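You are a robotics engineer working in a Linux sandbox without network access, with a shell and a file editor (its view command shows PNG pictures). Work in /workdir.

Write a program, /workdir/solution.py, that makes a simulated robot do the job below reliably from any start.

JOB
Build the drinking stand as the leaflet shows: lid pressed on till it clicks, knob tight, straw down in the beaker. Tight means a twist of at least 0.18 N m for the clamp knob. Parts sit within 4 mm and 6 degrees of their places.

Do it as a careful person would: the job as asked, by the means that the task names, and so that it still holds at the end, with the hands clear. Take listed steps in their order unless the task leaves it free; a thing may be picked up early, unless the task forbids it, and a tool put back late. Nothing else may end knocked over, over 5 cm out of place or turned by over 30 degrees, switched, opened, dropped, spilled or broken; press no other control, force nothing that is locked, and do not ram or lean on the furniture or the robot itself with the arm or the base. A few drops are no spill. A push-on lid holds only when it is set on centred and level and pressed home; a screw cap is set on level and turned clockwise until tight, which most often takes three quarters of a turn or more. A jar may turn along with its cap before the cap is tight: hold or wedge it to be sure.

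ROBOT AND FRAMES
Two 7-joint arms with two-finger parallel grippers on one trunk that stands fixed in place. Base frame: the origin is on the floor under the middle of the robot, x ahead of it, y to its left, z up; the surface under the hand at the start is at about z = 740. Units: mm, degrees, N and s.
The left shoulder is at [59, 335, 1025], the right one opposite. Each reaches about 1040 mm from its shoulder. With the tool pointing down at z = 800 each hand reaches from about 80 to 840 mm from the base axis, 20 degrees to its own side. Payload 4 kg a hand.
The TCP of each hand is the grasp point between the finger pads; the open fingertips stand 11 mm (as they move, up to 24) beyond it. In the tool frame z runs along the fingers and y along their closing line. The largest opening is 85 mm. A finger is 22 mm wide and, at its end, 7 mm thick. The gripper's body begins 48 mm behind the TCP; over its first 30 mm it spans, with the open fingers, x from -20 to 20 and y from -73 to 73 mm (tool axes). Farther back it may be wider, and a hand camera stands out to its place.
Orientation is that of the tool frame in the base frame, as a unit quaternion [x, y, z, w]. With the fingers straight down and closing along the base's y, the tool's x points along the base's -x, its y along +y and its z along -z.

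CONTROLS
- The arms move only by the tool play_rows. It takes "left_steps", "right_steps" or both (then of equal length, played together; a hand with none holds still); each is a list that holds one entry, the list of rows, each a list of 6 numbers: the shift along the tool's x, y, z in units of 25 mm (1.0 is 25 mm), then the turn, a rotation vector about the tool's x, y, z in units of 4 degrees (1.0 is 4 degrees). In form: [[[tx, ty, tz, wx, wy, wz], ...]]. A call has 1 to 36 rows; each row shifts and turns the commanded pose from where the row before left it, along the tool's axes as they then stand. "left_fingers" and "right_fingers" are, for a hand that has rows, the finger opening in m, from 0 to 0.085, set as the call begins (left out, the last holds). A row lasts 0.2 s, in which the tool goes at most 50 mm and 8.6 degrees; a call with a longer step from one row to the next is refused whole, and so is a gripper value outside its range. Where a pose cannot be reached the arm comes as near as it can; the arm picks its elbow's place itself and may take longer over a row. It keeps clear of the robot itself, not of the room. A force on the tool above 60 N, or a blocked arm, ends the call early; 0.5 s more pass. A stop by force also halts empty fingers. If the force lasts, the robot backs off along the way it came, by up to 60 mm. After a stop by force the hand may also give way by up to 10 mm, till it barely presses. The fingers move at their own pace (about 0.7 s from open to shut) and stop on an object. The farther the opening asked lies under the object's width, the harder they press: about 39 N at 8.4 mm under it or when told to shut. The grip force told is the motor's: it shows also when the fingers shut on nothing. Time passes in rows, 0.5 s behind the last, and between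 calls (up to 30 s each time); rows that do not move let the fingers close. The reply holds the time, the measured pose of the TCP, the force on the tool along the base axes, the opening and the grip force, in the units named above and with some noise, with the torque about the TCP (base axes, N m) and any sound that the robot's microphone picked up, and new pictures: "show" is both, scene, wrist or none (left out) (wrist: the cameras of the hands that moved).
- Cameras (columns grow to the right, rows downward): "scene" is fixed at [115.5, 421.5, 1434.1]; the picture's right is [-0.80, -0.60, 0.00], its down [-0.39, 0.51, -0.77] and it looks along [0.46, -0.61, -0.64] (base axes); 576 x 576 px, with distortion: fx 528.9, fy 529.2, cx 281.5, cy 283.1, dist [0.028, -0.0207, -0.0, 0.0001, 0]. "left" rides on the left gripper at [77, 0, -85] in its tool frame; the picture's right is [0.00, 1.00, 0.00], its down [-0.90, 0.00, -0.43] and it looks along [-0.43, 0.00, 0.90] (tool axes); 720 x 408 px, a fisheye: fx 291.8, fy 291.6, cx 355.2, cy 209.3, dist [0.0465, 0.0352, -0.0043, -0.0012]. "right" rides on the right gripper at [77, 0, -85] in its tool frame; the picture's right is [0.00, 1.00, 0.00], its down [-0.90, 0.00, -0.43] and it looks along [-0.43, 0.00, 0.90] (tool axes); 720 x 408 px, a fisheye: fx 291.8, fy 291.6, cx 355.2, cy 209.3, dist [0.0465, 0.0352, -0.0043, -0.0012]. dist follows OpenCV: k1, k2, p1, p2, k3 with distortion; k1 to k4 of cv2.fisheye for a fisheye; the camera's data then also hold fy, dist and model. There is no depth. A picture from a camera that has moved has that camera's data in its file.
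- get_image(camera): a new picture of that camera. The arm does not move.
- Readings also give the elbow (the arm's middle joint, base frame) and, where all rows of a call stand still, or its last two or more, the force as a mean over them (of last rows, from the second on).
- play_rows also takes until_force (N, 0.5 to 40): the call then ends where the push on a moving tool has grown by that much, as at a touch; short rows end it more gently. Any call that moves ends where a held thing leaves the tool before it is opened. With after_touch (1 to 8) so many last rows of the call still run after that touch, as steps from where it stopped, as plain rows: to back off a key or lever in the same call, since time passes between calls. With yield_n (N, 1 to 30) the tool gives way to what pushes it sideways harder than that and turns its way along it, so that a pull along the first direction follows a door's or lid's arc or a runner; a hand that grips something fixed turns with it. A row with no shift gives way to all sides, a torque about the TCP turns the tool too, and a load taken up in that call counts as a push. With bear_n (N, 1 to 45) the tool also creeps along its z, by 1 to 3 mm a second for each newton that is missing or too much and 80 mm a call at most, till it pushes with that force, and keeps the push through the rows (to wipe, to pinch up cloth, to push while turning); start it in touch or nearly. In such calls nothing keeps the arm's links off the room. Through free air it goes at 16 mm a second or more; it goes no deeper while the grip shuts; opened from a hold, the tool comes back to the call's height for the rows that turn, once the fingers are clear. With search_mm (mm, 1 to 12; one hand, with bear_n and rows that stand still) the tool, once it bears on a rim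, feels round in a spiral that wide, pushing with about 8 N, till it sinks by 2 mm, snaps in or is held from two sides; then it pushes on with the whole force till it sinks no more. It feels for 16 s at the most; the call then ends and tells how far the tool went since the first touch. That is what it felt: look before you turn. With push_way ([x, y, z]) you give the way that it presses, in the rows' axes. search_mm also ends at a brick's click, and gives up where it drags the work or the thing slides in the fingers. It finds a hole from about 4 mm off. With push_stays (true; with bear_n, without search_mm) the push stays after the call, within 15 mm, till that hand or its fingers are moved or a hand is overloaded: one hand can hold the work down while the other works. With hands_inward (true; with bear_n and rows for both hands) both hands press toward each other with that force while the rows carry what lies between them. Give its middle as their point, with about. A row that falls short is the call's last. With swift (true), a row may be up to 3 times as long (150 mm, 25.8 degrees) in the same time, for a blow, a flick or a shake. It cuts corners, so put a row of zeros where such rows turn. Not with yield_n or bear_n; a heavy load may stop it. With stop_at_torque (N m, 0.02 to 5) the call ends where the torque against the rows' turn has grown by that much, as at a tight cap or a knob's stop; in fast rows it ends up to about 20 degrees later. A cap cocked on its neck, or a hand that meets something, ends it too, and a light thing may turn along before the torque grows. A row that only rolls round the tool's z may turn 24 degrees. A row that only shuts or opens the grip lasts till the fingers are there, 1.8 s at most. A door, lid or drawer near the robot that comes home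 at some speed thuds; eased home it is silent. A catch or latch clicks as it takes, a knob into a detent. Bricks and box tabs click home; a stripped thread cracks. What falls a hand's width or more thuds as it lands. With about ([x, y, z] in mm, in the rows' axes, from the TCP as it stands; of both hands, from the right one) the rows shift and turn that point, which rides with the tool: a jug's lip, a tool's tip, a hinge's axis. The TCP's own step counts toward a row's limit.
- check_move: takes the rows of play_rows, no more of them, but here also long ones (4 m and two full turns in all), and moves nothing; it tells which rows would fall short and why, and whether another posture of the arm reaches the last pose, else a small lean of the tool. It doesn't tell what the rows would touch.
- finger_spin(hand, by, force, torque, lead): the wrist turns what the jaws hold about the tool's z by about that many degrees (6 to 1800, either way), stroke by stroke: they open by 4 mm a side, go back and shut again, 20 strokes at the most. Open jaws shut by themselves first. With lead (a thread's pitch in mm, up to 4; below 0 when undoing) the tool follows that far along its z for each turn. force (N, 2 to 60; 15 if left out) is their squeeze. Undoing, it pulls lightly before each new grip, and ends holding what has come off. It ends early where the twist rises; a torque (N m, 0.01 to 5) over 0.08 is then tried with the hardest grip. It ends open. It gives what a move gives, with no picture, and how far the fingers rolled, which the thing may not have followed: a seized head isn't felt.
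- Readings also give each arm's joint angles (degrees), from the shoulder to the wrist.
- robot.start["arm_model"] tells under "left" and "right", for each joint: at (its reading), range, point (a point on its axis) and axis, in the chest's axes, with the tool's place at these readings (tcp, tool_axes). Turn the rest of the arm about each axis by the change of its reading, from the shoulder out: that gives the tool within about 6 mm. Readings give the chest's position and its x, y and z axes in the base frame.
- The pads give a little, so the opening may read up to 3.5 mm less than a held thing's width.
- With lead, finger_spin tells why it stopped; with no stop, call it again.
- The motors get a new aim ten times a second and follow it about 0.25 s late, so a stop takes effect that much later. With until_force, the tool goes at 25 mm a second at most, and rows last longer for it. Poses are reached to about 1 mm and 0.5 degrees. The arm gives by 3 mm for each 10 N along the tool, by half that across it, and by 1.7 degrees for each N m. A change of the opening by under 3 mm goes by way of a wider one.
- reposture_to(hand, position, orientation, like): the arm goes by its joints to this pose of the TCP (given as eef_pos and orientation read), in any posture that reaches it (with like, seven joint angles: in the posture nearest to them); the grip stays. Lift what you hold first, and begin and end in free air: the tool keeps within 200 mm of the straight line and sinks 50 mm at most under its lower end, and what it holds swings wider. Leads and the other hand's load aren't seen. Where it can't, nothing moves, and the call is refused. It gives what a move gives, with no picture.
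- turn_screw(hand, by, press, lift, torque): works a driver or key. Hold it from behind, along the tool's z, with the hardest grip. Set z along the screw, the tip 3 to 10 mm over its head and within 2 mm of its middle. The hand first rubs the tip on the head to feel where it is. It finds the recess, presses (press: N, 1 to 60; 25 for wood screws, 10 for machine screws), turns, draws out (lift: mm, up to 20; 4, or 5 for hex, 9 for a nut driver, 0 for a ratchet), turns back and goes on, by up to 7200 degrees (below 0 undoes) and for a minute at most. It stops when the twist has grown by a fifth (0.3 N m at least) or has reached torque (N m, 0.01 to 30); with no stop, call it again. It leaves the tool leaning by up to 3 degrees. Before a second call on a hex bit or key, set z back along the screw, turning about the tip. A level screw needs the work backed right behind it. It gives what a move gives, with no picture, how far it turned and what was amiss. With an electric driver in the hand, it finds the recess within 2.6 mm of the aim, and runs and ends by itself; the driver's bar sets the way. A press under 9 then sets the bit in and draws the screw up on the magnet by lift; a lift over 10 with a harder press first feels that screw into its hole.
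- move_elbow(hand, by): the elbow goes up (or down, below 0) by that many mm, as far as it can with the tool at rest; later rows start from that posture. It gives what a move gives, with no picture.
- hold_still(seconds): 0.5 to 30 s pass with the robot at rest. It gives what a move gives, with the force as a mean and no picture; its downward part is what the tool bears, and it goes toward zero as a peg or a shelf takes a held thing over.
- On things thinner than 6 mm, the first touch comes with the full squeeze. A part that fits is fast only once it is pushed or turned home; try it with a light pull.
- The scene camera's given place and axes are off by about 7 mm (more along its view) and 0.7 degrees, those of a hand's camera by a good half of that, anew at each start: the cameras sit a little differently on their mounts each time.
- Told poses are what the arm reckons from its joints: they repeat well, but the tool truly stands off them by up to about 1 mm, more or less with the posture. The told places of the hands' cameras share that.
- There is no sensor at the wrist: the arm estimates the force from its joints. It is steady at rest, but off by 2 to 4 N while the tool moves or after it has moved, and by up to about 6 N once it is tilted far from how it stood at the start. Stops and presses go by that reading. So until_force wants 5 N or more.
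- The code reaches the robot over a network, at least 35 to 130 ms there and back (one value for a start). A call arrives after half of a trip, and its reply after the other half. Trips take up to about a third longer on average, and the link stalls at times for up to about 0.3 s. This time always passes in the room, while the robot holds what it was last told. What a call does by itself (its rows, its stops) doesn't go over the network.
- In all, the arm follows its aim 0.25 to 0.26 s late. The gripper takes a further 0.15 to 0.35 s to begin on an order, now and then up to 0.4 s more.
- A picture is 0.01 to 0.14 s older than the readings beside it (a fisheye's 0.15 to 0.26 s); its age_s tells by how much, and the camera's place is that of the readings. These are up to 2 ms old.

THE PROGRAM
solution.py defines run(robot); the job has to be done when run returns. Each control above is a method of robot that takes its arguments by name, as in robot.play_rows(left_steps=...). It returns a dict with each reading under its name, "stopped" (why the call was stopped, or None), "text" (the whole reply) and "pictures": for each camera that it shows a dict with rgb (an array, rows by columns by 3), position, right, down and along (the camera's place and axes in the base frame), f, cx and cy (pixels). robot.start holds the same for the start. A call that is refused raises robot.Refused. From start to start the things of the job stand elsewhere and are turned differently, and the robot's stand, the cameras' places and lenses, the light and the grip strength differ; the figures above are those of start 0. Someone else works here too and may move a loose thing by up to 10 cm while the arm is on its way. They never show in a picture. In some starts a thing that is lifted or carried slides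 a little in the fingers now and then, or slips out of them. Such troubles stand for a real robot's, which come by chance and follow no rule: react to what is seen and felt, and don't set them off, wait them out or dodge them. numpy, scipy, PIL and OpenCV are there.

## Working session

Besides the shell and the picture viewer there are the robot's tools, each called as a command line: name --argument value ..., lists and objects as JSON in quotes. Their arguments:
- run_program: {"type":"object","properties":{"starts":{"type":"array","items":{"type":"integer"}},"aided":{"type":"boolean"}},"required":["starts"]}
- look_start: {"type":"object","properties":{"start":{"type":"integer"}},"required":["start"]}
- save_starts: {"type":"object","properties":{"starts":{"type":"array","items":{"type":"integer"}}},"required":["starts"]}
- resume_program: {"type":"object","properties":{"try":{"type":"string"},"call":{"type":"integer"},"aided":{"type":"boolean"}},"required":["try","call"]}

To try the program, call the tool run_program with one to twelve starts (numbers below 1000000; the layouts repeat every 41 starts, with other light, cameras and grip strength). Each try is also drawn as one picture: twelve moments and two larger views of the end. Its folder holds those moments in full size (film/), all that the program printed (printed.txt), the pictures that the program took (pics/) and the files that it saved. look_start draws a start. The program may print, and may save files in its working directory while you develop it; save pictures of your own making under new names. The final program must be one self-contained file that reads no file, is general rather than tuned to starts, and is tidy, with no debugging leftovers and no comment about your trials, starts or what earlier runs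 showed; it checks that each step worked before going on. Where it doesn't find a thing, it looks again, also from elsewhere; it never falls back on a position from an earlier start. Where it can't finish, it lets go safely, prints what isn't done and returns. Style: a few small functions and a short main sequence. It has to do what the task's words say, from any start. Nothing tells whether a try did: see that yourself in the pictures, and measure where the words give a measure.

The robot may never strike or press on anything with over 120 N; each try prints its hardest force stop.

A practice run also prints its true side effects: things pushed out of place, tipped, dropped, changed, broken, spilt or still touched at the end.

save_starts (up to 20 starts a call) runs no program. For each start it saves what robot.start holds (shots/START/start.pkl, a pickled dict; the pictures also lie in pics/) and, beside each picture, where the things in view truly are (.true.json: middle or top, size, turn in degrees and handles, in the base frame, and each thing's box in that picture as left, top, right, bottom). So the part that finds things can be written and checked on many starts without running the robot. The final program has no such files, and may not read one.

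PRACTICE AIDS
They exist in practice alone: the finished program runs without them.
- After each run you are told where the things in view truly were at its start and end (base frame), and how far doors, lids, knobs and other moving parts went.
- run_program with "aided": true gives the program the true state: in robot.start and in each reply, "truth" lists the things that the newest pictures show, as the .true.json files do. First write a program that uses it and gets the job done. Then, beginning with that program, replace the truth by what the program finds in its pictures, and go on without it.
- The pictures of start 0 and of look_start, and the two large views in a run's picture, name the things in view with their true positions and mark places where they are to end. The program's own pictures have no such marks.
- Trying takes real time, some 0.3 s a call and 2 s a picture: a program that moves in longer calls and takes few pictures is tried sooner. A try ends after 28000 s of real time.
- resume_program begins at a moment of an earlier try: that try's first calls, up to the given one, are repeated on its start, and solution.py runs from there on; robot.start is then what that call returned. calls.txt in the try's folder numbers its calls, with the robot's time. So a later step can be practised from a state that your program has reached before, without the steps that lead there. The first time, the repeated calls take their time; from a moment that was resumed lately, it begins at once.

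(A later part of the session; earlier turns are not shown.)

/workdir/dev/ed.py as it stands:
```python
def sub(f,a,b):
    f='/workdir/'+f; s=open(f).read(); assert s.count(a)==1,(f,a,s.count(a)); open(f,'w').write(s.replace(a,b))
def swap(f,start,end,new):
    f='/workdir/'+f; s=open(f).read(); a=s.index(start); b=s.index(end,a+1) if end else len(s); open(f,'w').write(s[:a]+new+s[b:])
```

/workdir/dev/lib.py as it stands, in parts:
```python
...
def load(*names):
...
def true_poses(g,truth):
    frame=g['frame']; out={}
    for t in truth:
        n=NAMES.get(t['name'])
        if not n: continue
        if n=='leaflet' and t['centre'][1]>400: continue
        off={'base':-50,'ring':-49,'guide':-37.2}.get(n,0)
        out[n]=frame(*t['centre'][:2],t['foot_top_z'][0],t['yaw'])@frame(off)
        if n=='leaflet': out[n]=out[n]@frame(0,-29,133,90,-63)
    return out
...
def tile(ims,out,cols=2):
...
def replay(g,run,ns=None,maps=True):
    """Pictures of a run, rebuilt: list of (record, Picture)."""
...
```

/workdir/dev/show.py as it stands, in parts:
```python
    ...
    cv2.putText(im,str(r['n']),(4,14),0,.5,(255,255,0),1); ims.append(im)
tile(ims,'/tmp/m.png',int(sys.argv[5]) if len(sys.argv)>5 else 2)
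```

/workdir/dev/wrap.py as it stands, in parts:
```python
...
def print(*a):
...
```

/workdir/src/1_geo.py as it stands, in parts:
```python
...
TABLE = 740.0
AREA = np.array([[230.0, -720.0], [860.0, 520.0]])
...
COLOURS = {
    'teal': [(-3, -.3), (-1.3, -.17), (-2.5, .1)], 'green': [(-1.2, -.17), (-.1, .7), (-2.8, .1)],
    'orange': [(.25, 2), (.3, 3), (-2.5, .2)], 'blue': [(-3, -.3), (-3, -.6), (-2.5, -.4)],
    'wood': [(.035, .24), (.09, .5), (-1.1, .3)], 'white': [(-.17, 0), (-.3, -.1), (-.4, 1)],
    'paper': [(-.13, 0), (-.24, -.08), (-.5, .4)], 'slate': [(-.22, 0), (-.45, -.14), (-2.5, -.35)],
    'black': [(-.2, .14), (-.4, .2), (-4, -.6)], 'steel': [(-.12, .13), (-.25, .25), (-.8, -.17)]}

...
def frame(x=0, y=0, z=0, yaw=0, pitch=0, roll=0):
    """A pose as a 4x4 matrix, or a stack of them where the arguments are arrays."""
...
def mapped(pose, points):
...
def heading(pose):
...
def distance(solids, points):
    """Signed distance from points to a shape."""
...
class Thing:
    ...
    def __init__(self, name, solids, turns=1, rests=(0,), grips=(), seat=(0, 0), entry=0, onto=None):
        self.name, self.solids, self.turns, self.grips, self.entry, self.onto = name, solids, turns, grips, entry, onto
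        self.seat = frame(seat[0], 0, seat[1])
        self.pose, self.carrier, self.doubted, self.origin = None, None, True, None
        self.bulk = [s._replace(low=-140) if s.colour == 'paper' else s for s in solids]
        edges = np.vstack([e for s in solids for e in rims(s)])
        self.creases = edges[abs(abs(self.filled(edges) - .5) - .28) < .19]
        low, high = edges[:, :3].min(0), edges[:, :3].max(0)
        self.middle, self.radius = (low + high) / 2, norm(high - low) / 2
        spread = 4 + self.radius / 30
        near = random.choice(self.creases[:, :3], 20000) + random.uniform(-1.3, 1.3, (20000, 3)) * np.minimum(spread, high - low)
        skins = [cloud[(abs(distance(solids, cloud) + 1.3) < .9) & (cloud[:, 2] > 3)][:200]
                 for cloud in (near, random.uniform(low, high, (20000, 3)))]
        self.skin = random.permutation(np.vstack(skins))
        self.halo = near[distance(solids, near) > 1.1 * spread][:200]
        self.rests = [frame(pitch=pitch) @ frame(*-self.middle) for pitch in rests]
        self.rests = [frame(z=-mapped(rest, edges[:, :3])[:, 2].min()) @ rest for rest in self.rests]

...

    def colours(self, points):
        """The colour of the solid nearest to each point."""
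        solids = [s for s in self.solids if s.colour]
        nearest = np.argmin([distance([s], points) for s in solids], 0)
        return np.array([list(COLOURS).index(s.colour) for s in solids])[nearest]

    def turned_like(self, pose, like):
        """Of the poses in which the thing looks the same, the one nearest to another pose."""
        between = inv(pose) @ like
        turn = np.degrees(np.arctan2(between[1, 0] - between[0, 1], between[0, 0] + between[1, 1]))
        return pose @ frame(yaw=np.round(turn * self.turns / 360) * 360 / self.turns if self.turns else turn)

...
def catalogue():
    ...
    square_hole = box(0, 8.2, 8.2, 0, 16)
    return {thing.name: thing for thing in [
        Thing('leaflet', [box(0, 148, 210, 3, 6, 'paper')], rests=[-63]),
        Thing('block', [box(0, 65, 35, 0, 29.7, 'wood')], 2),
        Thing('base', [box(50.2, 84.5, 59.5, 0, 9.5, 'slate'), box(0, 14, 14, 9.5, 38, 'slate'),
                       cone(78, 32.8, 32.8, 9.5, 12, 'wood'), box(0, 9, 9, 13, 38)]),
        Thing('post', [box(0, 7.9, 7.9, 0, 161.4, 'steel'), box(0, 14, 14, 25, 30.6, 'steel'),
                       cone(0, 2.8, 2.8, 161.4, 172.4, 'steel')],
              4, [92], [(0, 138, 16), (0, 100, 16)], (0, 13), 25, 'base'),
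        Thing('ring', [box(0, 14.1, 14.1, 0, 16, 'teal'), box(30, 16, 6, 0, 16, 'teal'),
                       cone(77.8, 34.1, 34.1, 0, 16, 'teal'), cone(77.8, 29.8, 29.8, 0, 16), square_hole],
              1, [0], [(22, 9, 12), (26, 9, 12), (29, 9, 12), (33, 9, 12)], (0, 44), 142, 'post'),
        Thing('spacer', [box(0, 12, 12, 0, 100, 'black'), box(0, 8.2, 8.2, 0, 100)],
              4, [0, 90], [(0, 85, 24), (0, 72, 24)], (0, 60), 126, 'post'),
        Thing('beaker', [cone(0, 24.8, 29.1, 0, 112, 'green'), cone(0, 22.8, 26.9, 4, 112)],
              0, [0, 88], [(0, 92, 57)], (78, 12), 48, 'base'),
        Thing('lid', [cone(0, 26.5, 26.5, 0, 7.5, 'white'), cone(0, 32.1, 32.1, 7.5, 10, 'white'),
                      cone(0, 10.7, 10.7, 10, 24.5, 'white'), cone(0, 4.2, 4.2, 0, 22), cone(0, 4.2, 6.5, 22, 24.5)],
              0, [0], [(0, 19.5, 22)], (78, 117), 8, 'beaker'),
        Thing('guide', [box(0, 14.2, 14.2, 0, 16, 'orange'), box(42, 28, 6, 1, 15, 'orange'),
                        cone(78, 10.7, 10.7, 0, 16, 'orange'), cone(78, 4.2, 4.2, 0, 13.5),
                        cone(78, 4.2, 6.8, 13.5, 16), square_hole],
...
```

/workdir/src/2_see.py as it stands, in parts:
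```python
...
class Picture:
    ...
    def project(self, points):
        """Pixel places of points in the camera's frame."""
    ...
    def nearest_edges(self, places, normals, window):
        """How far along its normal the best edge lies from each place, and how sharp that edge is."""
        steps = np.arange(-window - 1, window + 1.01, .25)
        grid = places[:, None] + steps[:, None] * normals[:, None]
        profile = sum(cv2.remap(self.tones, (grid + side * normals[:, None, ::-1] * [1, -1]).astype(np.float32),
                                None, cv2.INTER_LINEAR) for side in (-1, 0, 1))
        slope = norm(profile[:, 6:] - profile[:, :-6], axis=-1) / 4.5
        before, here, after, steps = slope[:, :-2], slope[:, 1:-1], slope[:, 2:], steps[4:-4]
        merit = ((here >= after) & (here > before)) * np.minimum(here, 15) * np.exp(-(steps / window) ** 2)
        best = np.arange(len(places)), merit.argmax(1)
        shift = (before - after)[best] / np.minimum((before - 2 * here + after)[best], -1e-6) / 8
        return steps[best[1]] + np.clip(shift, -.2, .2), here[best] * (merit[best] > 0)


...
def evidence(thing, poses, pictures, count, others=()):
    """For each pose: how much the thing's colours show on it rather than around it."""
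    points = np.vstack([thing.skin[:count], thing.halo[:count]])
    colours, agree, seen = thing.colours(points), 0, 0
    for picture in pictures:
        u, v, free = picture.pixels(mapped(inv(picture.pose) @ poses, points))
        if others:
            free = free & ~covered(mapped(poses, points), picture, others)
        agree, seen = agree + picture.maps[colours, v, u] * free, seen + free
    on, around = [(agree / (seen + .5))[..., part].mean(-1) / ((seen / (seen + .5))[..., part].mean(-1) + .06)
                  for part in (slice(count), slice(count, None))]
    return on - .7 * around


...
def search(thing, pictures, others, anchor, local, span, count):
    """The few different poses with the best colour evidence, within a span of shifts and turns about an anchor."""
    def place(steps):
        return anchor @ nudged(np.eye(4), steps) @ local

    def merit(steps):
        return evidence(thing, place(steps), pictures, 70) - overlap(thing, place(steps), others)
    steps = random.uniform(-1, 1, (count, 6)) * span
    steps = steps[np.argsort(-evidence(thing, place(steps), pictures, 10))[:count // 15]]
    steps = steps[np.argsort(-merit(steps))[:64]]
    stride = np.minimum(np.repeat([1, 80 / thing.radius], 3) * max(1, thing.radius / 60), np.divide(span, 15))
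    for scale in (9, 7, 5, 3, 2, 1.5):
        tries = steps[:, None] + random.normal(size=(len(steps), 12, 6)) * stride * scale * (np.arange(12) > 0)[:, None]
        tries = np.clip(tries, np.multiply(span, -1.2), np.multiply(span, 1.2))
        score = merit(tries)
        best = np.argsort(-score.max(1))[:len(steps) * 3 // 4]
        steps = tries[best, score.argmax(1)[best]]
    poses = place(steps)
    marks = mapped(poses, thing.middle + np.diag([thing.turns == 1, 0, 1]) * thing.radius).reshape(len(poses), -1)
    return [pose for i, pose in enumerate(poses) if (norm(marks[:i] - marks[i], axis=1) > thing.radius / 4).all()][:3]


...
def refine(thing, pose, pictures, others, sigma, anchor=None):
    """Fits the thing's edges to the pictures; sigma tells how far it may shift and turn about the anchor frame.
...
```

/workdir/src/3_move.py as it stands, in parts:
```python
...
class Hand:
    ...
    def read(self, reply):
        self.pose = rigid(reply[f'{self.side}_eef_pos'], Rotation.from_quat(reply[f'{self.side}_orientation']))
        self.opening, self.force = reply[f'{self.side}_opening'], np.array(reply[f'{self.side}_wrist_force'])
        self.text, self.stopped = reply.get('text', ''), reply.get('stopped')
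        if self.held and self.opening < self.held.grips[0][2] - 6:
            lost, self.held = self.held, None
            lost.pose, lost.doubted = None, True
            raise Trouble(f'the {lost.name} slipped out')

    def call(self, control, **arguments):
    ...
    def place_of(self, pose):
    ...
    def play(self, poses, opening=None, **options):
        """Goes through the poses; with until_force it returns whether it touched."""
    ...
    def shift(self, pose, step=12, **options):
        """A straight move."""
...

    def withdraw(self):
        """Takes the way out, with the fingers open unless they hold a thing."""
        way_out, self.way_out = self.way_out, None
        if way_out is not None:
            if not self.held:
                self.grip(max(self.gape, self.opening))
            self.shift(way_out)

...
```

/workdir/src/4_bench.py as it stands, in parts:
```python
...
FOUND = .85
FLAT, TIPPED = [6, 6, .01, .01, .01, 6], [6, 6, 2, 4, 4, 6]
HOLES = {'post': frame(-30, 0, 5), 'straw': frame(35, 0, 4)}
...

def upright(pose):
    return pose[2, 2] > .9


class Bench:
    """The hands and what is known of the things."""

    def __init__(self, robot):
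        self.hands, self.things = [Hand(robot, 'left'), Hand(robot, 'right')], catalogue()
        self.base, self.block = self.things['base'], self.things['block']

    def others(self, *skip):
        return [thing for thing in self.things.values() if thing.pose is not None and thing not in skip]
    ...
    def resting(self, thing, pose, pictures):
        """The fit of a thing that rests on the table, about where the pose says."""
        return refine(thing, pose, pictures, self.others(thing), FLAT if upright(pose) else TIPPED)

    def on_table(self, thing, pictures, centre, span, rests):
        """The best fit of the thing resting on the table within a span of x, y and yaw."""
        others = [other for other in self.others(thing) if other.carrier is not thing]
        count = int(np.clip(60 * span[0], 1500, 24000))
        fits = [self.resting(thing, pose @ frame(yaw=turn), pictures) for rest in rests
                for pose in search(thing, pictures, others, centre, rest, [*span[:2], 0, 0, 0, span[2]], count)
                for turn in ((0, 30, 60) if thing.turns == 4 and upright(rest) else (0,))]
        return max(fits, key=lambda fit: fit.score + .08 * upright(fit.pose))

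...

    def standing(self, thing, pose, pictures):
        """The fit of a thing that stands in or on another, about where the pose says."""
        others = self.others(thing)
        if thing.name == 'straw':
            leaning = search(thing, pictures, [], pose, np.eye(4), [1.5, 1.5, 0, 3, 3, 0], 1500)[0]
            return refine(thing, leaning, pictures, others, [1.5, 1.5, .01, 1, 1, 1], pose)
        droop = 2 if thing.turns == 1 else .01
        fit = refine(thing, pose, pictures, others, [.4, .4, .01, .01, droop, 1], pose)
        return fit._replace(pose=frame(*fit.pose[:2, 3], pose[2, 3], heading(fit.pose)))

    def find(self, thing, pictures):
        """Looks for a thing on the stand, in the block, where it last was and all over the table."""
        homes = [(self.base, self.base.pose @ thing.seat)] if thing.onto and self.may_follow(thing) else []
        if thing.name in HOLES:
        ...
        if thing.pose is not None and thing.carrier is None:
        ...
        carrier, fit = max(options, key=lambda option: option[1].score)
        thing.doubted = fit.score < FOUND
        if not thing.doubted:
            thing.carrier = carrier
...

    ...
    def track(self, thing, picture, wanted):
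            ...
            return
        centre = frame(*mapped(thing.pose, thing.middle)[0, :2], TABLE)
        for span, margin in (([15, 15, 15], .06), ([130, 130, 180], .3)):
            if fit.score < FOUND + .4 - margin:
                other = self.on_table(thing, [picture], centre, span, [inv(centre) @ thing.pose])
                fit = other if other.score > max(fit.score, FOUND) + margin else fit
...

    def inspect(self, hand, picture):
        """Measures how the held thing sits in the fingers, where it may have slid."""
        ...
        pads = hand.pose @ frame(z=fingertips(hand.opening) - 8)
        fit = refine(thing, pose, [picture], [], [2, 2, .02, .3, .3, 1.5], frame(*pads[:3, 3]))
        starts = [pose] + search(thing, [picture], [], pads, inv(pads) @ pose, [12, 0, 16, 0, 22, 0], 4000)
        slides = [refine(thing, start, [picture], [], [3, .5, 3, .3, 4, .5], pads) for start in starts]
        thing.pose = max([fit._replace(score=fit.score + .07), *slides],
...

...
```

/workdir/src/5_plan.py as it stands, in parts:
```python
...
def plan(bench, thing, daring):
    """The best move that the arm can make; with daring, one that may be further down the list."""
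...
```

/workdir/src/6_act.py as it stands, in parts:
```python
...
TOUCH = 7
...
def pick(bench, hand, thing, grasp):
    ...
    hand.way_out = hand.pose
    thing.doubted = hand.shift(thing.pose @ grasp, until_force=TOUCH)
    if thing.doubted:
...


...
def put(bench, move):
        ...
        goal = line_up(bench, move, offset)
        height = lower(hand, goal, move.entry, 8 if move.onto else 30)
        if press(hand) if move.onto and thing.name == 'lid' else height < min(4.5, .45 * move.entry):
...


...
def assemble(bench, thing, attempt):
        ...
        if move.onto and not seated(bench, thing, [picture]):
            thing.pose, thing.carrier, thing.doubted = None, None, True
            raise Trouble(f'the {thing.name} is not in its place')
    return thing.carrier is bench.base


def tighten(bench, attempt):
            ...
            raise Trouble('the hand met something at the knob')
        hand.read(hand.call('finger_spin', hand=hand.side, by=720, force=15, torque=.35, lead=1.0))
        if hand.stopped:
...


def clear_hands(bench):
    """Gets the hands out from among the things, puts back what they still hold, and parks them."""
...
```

```bash
cd /workdir; dev/L 019_start1 326 356 "reposture| at " 200; cat > dev/lab.py <<'E'
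import sys; sys.path.insert(0,'/workdir/dev')
from lib import *
g=load(); globals().update(g)
class Stub:
    start=pickle.load(open('/workdir/shots/3/start.pkl','rb'))
    class Refused(Exception): pass
    def check_move(s,**k): return {'text':''}
def bench_at(run,n):
    R=pickle.load(open(f'/workdir/runs/{run}/pics.pkl','rb')); r=[r for r in R if r['n']<=n][-1]; b=Bench(Stub())
    for name,t in b.things.items():
        t.pose=(r.get('after') or {}).get(name,r['things'][name][0]); c=r['things'][name][1]; t.carrier=c and b.things[c]; t.doubted=False
    for h in b.hands: h.pose=h.park
    return b,r
E
```

```text
[326] play_rows right [509.2 1.4 959.8] op 0.0 F [2.2, -0.9, -0.5] stopped in row 11 (right hand): the held thing left the tool; the commanded pose is now th ['heard: thud']
[326] PRINT Trouble: the post slipped out.
[354] find leaflet None [802. -6.7 871. ] [-0.9 0. 0.5] 1.04/0.42 1.22/0.58 0.67/0.23 0.72/0.29 n611
[354] find block None [ 518. -236.8 740. ] [-0. 0. 1.] 1.48/0.83 n780
[354] find base None [510.8 9.7 740. ] [-0. 0. 1.] 1.15/0.67 n2094
[354] find post None [ 262.8 -243.5 750.8] [-0. -1. -0.] 0.39/0.32 0.39/0.18 0.28/0.14 0.86/0.32 0.67/0.29 n786
[354] find ring None [356.4 118. 740. ] [ 0. -0. 1.] 1.36/0.65 n1389
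[354] find spacer None [535.1 92.6 740. ] [-0. 0. 1.] 1.41/0.77 n765
[354] find beaker None [659. 229.8 740. ] [-0. 0. 1.] 1.23/0.65 n1038
[354] find lid None [390.4 272.5 740. ] [ 0. -0. 1.] 1.45/0.77 n769
[354] find guide None [633.2 -29.4 740. ] [-0. -0. 1.] 1.39/0.71 n1428
[354] find knob None [ 343.2 -199.6 740. ] [ 0. -0. 1.] 1.38/0.74 n165
[354] find straw block [ 526.7 -270.4 744. ] [-0. -0. 1.] 0.31/0.17 1.28/0.71 n291
[354] PRINT Trouble: no way to bring the post to the stand.
[355] PRINT Trouble: no way to bring the post to the stand.
[355] PRINT Trouble: no way to bring the post to the stand.
[355] PRINT Trouble: no way to bring the post to the stand.
[355] PRINT Trouble: no way to bring the post to the stand.
```

View /workdir/runs/019_start1/film.png

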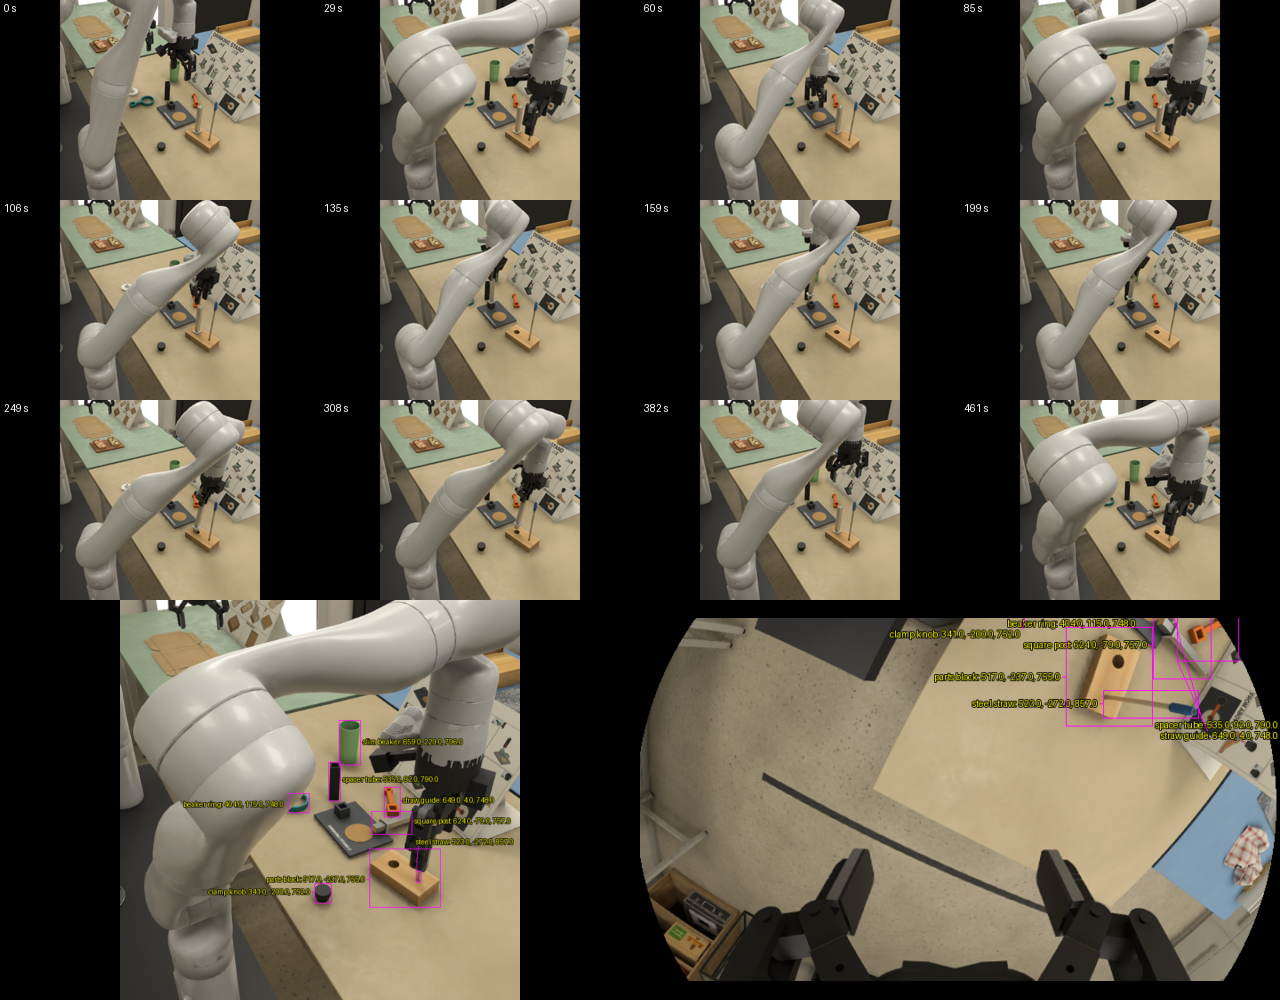

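```bash
cd /workdir; cat > /tmp/v.py <<'E'
import sys; sys.path.insert(0,'/workdir/dev')
from lib import *
g=load('1','2'); globals().update(g)
R=replay(g,'019_start1',range(327,360)); ims=[]; mp=[]
for r,p in R:
    t=r['truth'].get('post'); 
    u,v=p.project(mapped(inv(p.pose),np.array([[624,-79,757.]])))[0].astype(int); print(r['n'],u,v,t and (t['centre'],t['tilt'],t['foot_top_z']))
    u=np.clip(u,110,610); v=np.clip(v,100,308); sl=np.s_[v-100:v+100,u-110:u+110]
    ims.append(cv2.resize(p.shot['rgb'][sl],None,fx=1.3,fy=1.3)); m=(p.maps[list(COLOURS).index('steel')]*p.free*255).astype(np.uint8)[sl]; mp.append(cv2.resize(np.dstack([m]*3),None,fx=1.3,fy=1.3))
tile(ims+mp,'/tmp/m.png',len(ims))
E
python3 /tmp/v.py
```

```text
333 39 107 ([624.0, -79.0, 757.0], 97, [733.0, 781.0])
337 318 -34 ([624.0, -79.0, 757.0], 97, [733.0, 781.0])
341 567 264 ([624.0, -79.0, 757.0], 97, [733.0, 781.0])
346 589 139 ([624.0, -79.0, 757.0], 97, [733.0, 781.0])
350 405 71 ([624.0, -79.0, 757.0], 97, [733.0, 781.0])
354 183 200 ([624.0, -79.0, 757.0], 97, [733.0, 781.0])
```

View /tmp/m.png

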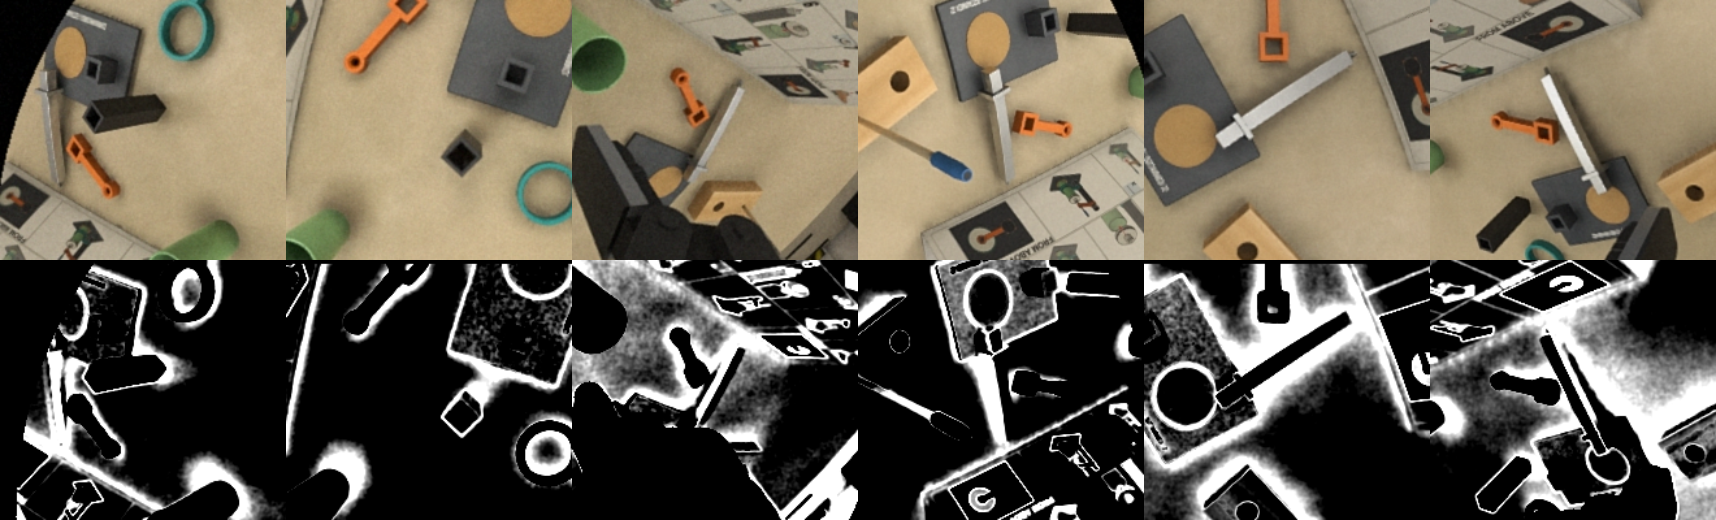

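```bash
cd /workdir; dev/L 019_start4 385 452 "reposture|see base|see block"; dev/L 019_start2 300 322 "reposture|see base|see block"
```

```text
[386] at right [ 639. -434. 1023. -173. 11. -1.] J [-36. 40. -48. 67. 28. 74. 0.] tw -2
[387] see straw 1.31/0.78 n120 ERR [-0.7 -0.9 -1.4] tilt2 
[390] at right [ 652. -436. 961. -174. 11. -1.] J [-36. 44. -47. 71. 31. 66. -3.] tw -5
[391] see straw 1.15/0.60 n124 ERR [-0.2 -0.7 -1.4] tilt2 
[397] at right [ 608. -221. 1165. -150. 10. 0.] J [-11. 36. -54. 46. 30. 98. 3.] tw 5
[398] see straw held 1.17/0.63 1.05/0.55 1.12/0.58 n109 ERR [-1.4 -2.1 -0.5] tilt1 slid 2.2
[398] see guide 1.12/0.53 n200 ERR [ 0.2 -1. -0. ] yaw -0.3 
[400] at right [ 609. -218. 1145. -150. 10. -0.] J [-13. 36. -54. 51. 29. 94. 2.] tw 3
[401] see straw held 1.09/0.59 1.09/0.58 1.07/0.54 n116 ERR [-2. -2.6 -0.8] tilt1 slid 1.2
[401] see guide 1.10/0.49 n188 ERR [ 0.5 -1.5 -0. ] yaw -0.4 
[403] play_rows right [ 608.8 -217.7 1098.4] op 10.9 F [-0.4, 0.3, -0.5] TOUCH []
[404] PRINT Trouble: nothing is under the straw.
[408] at right [ 655. -432. 1021. -173. 11. -2.] J [-34. 42. -47. 62. 28. 76. 0.] tw -2
[409] see straw held 1.26/0.70 1.25/0.70 1.27/0.68 n114 ERR [-2.5 -1.4 -0.8] tilt2 slid 0.7
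[411] at right [ 655. -432. 1002. -173. 11. -1.] J [-34. 42. -46. 65. 29. 73. -0.] tw -3
[412] see straw held 1.22/0.69 1.23/0.71 1.21/0.68 1.05/0.54 n116 ERR [-1.6 -1.6 -0.7] tilt1 slid 0.9
[414] play_rows right [ 655. -432.2 960.8] op 10.9 F [-0.8, 1.3, 1.1] TOUCH []
[414] lower straw -0.1
[420] PLAN straw right cost 2 onto guide take [ 653.3 -434.6 961.4 -173.3 10.6 -1.4] put [ 608.7 -220. 973.6 -150.4 10. 0. ]
[423] at right [ 642. -438. 1025. -173. 11. -1.] J [-36. 40. -48. 65. 28. 76. 0.] tw -2
[424] see straw 1.28/0.76 n120 ERR [-1.4 -1.2 -0.5] tilt3 
[427] at right [ 653. -441. 960. -173. 11. -3.] J [-37. 46. -48. 69. 29. 68. -0.] tw -2
[428] see straw 1.21/0.62 n124 ERR [-1.2 -0.8 -0.5] tilt3 
[434] at right [ 608. -220. 1165. -150. 11. 0.] J [-12. 36. -54. 47. 29. 97. 3.] tw 5
[435] see straw held 1.25/0.70 1.20/0.65 1.09/0.59 n109 ERR [-2.7 -3.8 -0.8] tilt1 slid 2.8
[435] see guide 1.04/0.53 n203 ERR [ 1. -1.2 -0. ] yaw -1.0 
[437] at right [ 610. -217. 1145. -151. 11. 0.] J [-13. 36. -54. 51. 29. 94. 2.] tw 3
[438] see straw held 1.21/0.66 1.22/0.68 1.17/0.62 n116 ERR [-3.2 -3.5 -0.9] tilt1 slid 0.3
[438] see guide 1.05/0.49 n191 ERR [ 0.9 -1. -0. ] yaw -1.2 
[440] play_rows right [ 609.6 -217.5 1131. ] op 10.9 F [-0.2, 1.0, 0.7] TOUCH []
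[440] lower straw 157.7
[442] at right [ 610. -218. 1145. -151. 10. -0.] J [-12. 36. -53. 50. 28. 94. 2.] tw 3
[443] see straw held 1.10/0.60 1.13/0.64 1.11/0.58 n117 ERR [-2.3 -2.3 -1.5] slid 0.7
[443] see guide 1.09/0.49 n194 ERR [ 0.5 -0.1 -0. ] yaw -0.9 
[445] play_rows right [ 608.5 -216.2 1131. ] op 10.9 F [0.2, 0.7, 1.7] TOUCH []
[445] lower straw 157.7
[447] at right [ 610. -216. 1146. -151. 10. -0.] J [-12. 36. -52. 50. 28. 94. 2.] tw 3
[448] see straw held 1.06/0.57 1.11/0.62 1.03/0.51 1.08/0.58 n117 ERR [-1.6 -2.5 -1.4] slid 1.0
[448] see guide 1.11/0.51 n192 ERR [ 0.1 -0. -0. ] yaw -1.4 
[450] play_rows right [ 610.4 -217.2 973.3] op 10.9 F [-0.9, 0.8, 0.3] TOUCH []
[450] lower straw 0.0
[301] at right [ 615. -429. 961. -181. 9. -2.] J [-37. 40. -46. 78. 28. 64. -10.] tw -14
[302] see straw 1.25/0.58 n124 ERR [-1.7 -0.3 -1.4] tilt2 
[308] at right [ 509. -171. 1165. -120. 10. -0.] J [-20. 29. -67. 63. 24. 94. 22.] tw 24
[309] see straw held 1.23/0.68 1.11/0.58 1.06/0.53 1.21/0.62 n105 ERR [-1.6 -4.3 -1. ] tilt1 slid 3.5
[309] see guide 1.18/0.59 n195 ERR [ 0.2 -1.5 -0. ] yaw -0.3 
[311] at right [ 510. -169. 1145. -120. 10. 0.] J [-22. 29. -67. 68. 23. 90. 22.] tw 22
[312] see straw held 1.18/0.63 1.15/0.64 1.18/0.58 1.13/0.52 n109 ERR [-1.7 -4.5 -0.9] tilt1 slid 0.6
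[312] see guide 1.20/0.65 n182 ERR [ 0.4 -1.3 -0. ] yaw -0.3 
[314] play_rows right [ 509.8 -168.3 1130.5] op 10.7 F [-0.3, 0.8, -0.2] TOUCH []
[314] lower straw 157.6
[316] at right [ 510. -169. 1145. -120. 10. 0.] J [-22. 29. -67. 68. 23. 90. 22.] tw 23
[317] see straw held 1.09/0.57 1.14/0.62 1.13/0.58 n115 ERR [ 0.2 -2.4 -0.4] tilt1 slid 0.7
[317] see guide 1.22/0.63 n181 ERR [ 0.6 -1.8 -0. ] yaw -0.6 
[319] play_rows right [ 510.1 -166.6 973.2] op 10.7 F [-1.9, 0.1, 0.2] TOUCH []
[319] lower straw 0.3
[322] at right [ 504. -177. 1037. -120. 10. 0.] J [-26. 31. -66. 87. 24. 71. 21.] tw 17
```

```bash
cd /workdir; python3 - <<'E'
import sys; sys.path.insert(0,'/workdir/dev')
from ed import *
f='src/1_geo.py'
sub(f,"'steel': [(-.12, .13), (-.25, .25), (-.8, -.17)]}","'steel': [(-.12, .13), (-.25, .25), (-.8, -.17)],\n    'glint': [(-.2, .02), (-.45, -.1), (-.55, 1.2)]}")
sub(f,"        self.pose, self.carrier, self.doubted, self.origin = None, None, True, None\n","        self.pose, self.carrier, self.doubted, self.origin, self.fell = None, None, True, None, None\n")
swap(f,"    def colours(","    def turned_like",'''    def colours(self, points, lying):
        """The colour of the solid nearest to each point; steel mirrors the table when upright, else the ceiling."""
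        solids = [s for s in self.solids if s.colour]
        names = ['glint' if lying and s.colour == 'steel' else s.colour for s in solids]
        return np.array([list(COLOURS).index(name) for name in names])[np.argmin([distance([s], points) for s in solids], 0)]

    def lose(self, pose):
        """Notes that the thing has gone from this pose to somewhere unknown."""
        self.pose, self.carrier, self.doubted, self.fell = None, None, True, mapped(pose, self.middle)[0, :2]

''')
f='src/2_see.py'
sub(f,"thing.colours(points), 0, 0","thing.colours(points, poses[..., 2, 2].mean() < .5), 0, 0")
f='src/3_move.py'
sub(f,"""            lost.pose, lost.doubted = None, True
""","""            lost.lose(self.pose @ self.hold)
""")
sub(f,"        self.text, self.stopped = ","        self.roll = reply[f'{self.side}_joint angles'][6] * self.sign\n        self.text, self.stopped = ")
sub(f,"    def withdraw(self):",'''    def spin(self, by, torque):
        """Screws with the fingers, rolls them back to where they began, and returns whether that torque was reached."""
        roll = self.roll
        self.read(self.call('finger_spin', hand=self.side, by=by, force=15, torque=torque, lead=1.0))
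        reached, back = 'torque' in (self.stopped or ''), roll - self.roll
        self.play(self.pose @ frame(yaw=np.linspace(0, back, int(abs(back) / 8) + 2)[1:]))
        return reached

    def withdraw(self):''')
f='src/4_bench.py'
sub(f,"[6, 6, 2, 4, 4, 6]","[6, 6, 3, 5, 5, 6]")
sub(f,"""def upright(pose):
    return pose[2, 2] > .9
""",'''def level(pose):
    """Whether a thing in this pose stands flat on the table."""
    return pose[2, 2] > .9999 and abs(pose[2, 3] - TABLE) < .5
''')
sub(f,"FLAT if upright(pose) else TIPPED","FLAT if level(pose) else TIPPED")
swap(f,"    def on_table(","    def standing(",'''    def near(self, thing, pictures, centre, span, rests):
        """The best fit of the thing in one of its rests, within a span of shifts and turns about a centre."""
        others = [other for other in self.others(thing) if other.carrier is not thing]
        count = int(np.clip(150 * span[0], 2000, 24000))
        fits = [self.resting(thing, pose @ frame(yaw=turn), pictures) for rest in rests
                for pose in search(thing, pictures, others, centre, rest, span, count)
                for turn in ((0, 30, 60) if thing.turns == 4 and level(pose) else (0,))]
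        return max(fits, key=merit)

    def anywhere(self, thing, pictures, rests):
        """The best fit all over the table and, for a thing that fell, on and against other things as well."""
        if thing.name == 'leaflet':
            return self.near(thing, pictures, frame(850, 0, TABLE), [200, 400, 0, 0, 0, 30], rests)
        fit = self.near(thing, pictures, frame(*AREA.mean(0), TABLE), [*(AREA[1] - AREA[0]) / 2, 0, 0, 0, 180], rests)
        if thing.fell is not None:
            centre = frame(*thing.fell, TABLE + 6)
            fit = max(fit, self.near(thing, pictures, centre, [160, 160, 8, 18, 18, 180], rests), key=merit)
        return fit

''')
sub(f,"class Bench:",'''def merit(fit):
    return fit.score + .08 * level(fit.pose)


class Bench:''')
sub(f,"""[1.5, 1.5, 0, 3, 3, 0], 1500)[0]
            return refine(thing, leaning, pictures, others, [1.5, 1.5, .01, 1, 1, 1], pose)""","""[0, 0, 0, 4, 4, 0], 1500)[0]
            return refine(thing, leaning, pictures, others, [.1, .1, .01, 1, 1, 1], frame(*pose[:3, 3]))""")
sub(f,"(([15, 15, 15], .06), ([130, 130, 180], .3))","(([15, 15, 0, 0, 0, 15], .06), ([130, 130, 0, 0, 0, 180], .3))")
sub(f,"self.on_table(thing, [picture], centre, span,","self.near(thing, [picture], centre, span,")
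sub(f,"        thing.doubted = fit.score < FOUND\n","        thing.doubted = merit(fit) < FOUND + .1 * (carrier is None)\n")
sub(f,"[2, 2, .02, .3, .3, 1.5], frame(*pads[:3, 3]))","[1, 2, .02, .3, .03, 1.5], frame(*pads[:3, 3], heading(pads)))")
sub(f,"""        starts = [pose] + search(thing, [picture], [], pads, inv(pads) @ pose, [12, 0, 16, 0, 22, 0], 4000)
""","""        starts = [*frame(z=-np.arange(0, thing.radius * .6, 4)) @ pose,
                  *search(thing, [picture], [], pads, inv(pads) @ pose, [12, 0, 16, 0, 22, 0], 4000)]
""")
f='src/2_see.py'
sub(f,"    def merit(steps):","    def worth(steps):"); sub(f,"-merit(steps)","-worth(steps)"); sub(f,"merit(tries)","worth(tries)")
sub(f,"        merit = ((here","        worth = ((here"); sub(f,"merit.argmax(1)","worth.argmax(1)"); sub(f,"(merit[best] > 0)","(worth[best] > 0)")
f='src/6_act.py'
sub(f,"hand.shift(thing.pose @ grasp, until_force=TOUCH)","hand.shift(thing.pose @ grasp, until_force=1.5 * TOUCH)")
sub(f,"8 if move.onto else 30","12 if move.onto else 30")
sub(f,"            thing.pose, thing.carrier, thing.doubted = None, None, True\n","            thing.lose(thing.pose)\n")
swap(f,"        hand.read(hand.call('finger_spin'","def clear_hands","""        if hand.spin(720, .35):
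            return True
    return False


""")
f='src/1_geo.py'
sub(f,"[(0, 138, 16), (0, 100, 16)]","[(0, 126, 16), (0, 100, 16), (0, 138, 16)]")
sub(f,"[(0, 85, 24), (0, 72, 24)]","[(0, 81, 24), (0, 70, 24)]")
E
cat > /tmp/s.py <<'E'
from lab import *
np.set_printoptions(precision=1)
for run in '017_start3 018_start0 018_start2 019_start2 019_start4'.split():
    R=pickle.load(open(f'/workdir/runs/{run}/pics.pkl','rb'))
    for i,r in enumerate(R):
        if r['held']=='straw' and not R[i-1]['held']:
            P=replay(g,run,[R[j]['n'] for j in (i-2,i-1,i,i+1)]); b,_=bench_at(run,R[i-1]['n']); s=b.things['straw']
            home=min((b.block.pose@frame(yaw=t)@HOLES['straw'] for t in (0,180)),key=lambda T:norm(T[:3,3]-s.pose[:3,3])); s.pose=home; out=''
            err=lambda r:mapped(s.pose,s.middle)[0]-r['truth']['straw']['centre']
            for r,p in P[:2]: f=b.standing(s,s.pose,[p]); s.pose=f.pose; out+=f' {f.support:.2f}{err(r)}'
            hold=inv(P[1][0]['pose'])@s.pose; hold[1,3]=0
            old=inv(P[1][0]['pose'])@R[i-1]['after']['straw']; hold=r0=P[2][0]['hold']@inv(old)@inv(P[1][0]['pose'])@s.pose
            for r,p in P[2:]:
                if r['held']!='straw': continue
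                h=p.hand; h.held,h.hold=s,hold; s.pose=h.pose@hold; e0=err(r); b.inspect(h,p); hold=h.hold
                gd=mapped(r['after']['guide'],b.things['guide'].middle)[0]-r['truth']['guide']['centre']
                out+=f' | held {h.pose[:3,:3].T@(e0-gd)} -> {h.pose[:3,:3].T@(err(r)-gd)}'
            print(run,out)
b,_=bench_at('019_start1',70)
for r,p in replay(g,'019_start1',[75,78]):
    h=p.hand; h.held=t=b.things['post']; h.hold=r['hold']; b.inspect(h,p); print('post',mapped(t.pose,t.middle)[0]-r['truth']['post']['centre'])
b,_=bench_at('019_start1',400); t=b.things['post']; P=[p for r,p in replay(g,'019_start1',range(327,360))]
for k in range(3):
    t.lose(frame(509,1,800)); t0=time.time(); b.find(t,P); print(t.doubted,t.pose is not None and (mapped(t.pose,t.middle)[0],t.pose[:3,2],b.resting(t,t.pose,P)[1:4]),time.time()-t0)
for h in b.hands: h.pose=h.park
m=plan(b,t,0); print(m.cost,m.hand.side,m.onto and m.onto.name,m.hand.place_of(t.pose@m.grasp),m.hand.place_of(m.place()@m.grasp))
E
PYTHONPATH=dev python3 /tmp/s.py
```

```text
Traceback (most recent call last):
  File "/tmp/s.py", line 1, in <module>
    from lab import *
  File "/workdir/dev/lab.py", line 3, in <module>
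    g=load(); globals().update(g)
  File "/workdir/dev/lib.py", line 7, in load
    g={}; exec(compile(src,'/tmp/all_%d.py'%os.getpid(),'exec'),g); return g
          ~~~~^^^^^^^^^^^^^^^^^^^^^^^^^^^^^^^^^^^^^^^^^^^^^^^^^^^^
  File "/tmp/all_4146.py", line 10, in <module>
    import cv2
ModuleNotFoundError: No module named 'cv2'
```

```bash
cd /workdir; ls; wc -l src/*.py dev/*; cat /tmp/s.py
```

```text
build.sh
dev
pics
runs
shots
solution.py
src
start0
tab.py
  233 src/1_geo.py
  201 src/2_see.py
  191 src/3_move.py
  186 src/4_bench.py
   90 src/5_plan.py
  169 src/6_act.py
    3 dev/L
   45 dev/base0.py
   44 dev/dims.py
    4 dev/ed.py
   75 dev/explore_last.py
  114 dev/geo0.py
   13 dev/lab.py
   50 dev/lib.py
   19 dev/m1.py
   25 dev/m2.py
   17 dev/m3.py
   13 dev/mont.py
   12 dev/reinspect.py
   21 dev/show.py
   12 dev/slides.py
   76 dev/wrap.py
    1 dev/x1.npy
    3 dev/x1_0.001.npy
    1 dev/x1_2.npy
 1618 total
from lab import *
np.set_printoptions(precision=1)
for run in '017_start3 018_start0 018_start2 019_start2 019_start4'.split():
    R=pickle.load(open(f'/workdir/runs/{run}/pics.pkl','rb'))
    for i,r in enumerate(R):
        if r['held']=='straw' and not R[i-1]['held']:
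            P=replay(g,run,[R[j]['n'] for j in (i-2,i-1,i,i+1)]); b,_=bench_at(run,R[i-1]['n']); s=b.things['straw']
            home=min((b.block.pose@frame(yaw=t)@HOLES['straw'] for t in (0,180)),key=lambda T:norm(T[:3,3]-s.pose[:3,3])); s.pose=home; out=''
            err=lambda r:mapped(s.pose,s.middle)[0]-r['truth']['straw']['centre']
            for r,p in P[:2]: f=b.standing(s,s.pose,[p]); s.pose=f.pose; out+=f' {f.support:.2f}{err(r)}'
            hold=inv(P[1][0]['pose'])@s.pose; hold[1,3]=0
            old=inv(P[1][0]['pose'])@R[i-1]['after']['straw']; hold=r0=P[2][0]['hold']@inv(old)@inv(P[1][0]['pose'])@s.pose
            for r,p in P[2:]:
                if r['held']!='straw': continue
                h=p.hand; h.held,h.hold=s,hold; s.pose=h.pose@hold; e0=err(r); b.inspect(h,p); hold=h.hold
                gd=mapped(r['after']['guide'],b.things['guide'].middle)[0]-r['truth']['guide']['centre']
                out+=f' | held {h.pose[:3,:3].T@(e0-gd)} -> {h.pose[:3,:3].T@(err(r)-gd)}'
            print(run,out)
b,_=bench_at('019_start1',70)
for r,p in replay(g,'019_start1',[75,78]):
    h=p.hand; h.held=t=b.things['post']; h.hold=r['hold']; b.inspect(h,p); print('post',mapped(t.pose,t.middle)[0]-r['truth']['post']['centre'])
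b,_=bench_at('019_start1',400); t=b.things['post']; P=[p for r,p in replay(g,'019_start1',range(327,360))]
for k in range(3):
    t.lose(frame(509,1,800)); t0=time.time(); b.find(t,P); print(t.doubted,t.pose is not None and (mapped(t.pose,t.middle)[0],t.pose[:3,2],b.resting(t,t.pose,P)[1:4]),time.time()-t0)
for h in b.hands: h.pose=h.park
m=plan(b,t,0); print(m.cost,m.hand.side,m.onto and m.onto.name,m.hand.place_of(t.pose@m.grasp),m.hand.place_of(m.place()@m.grasp))
```

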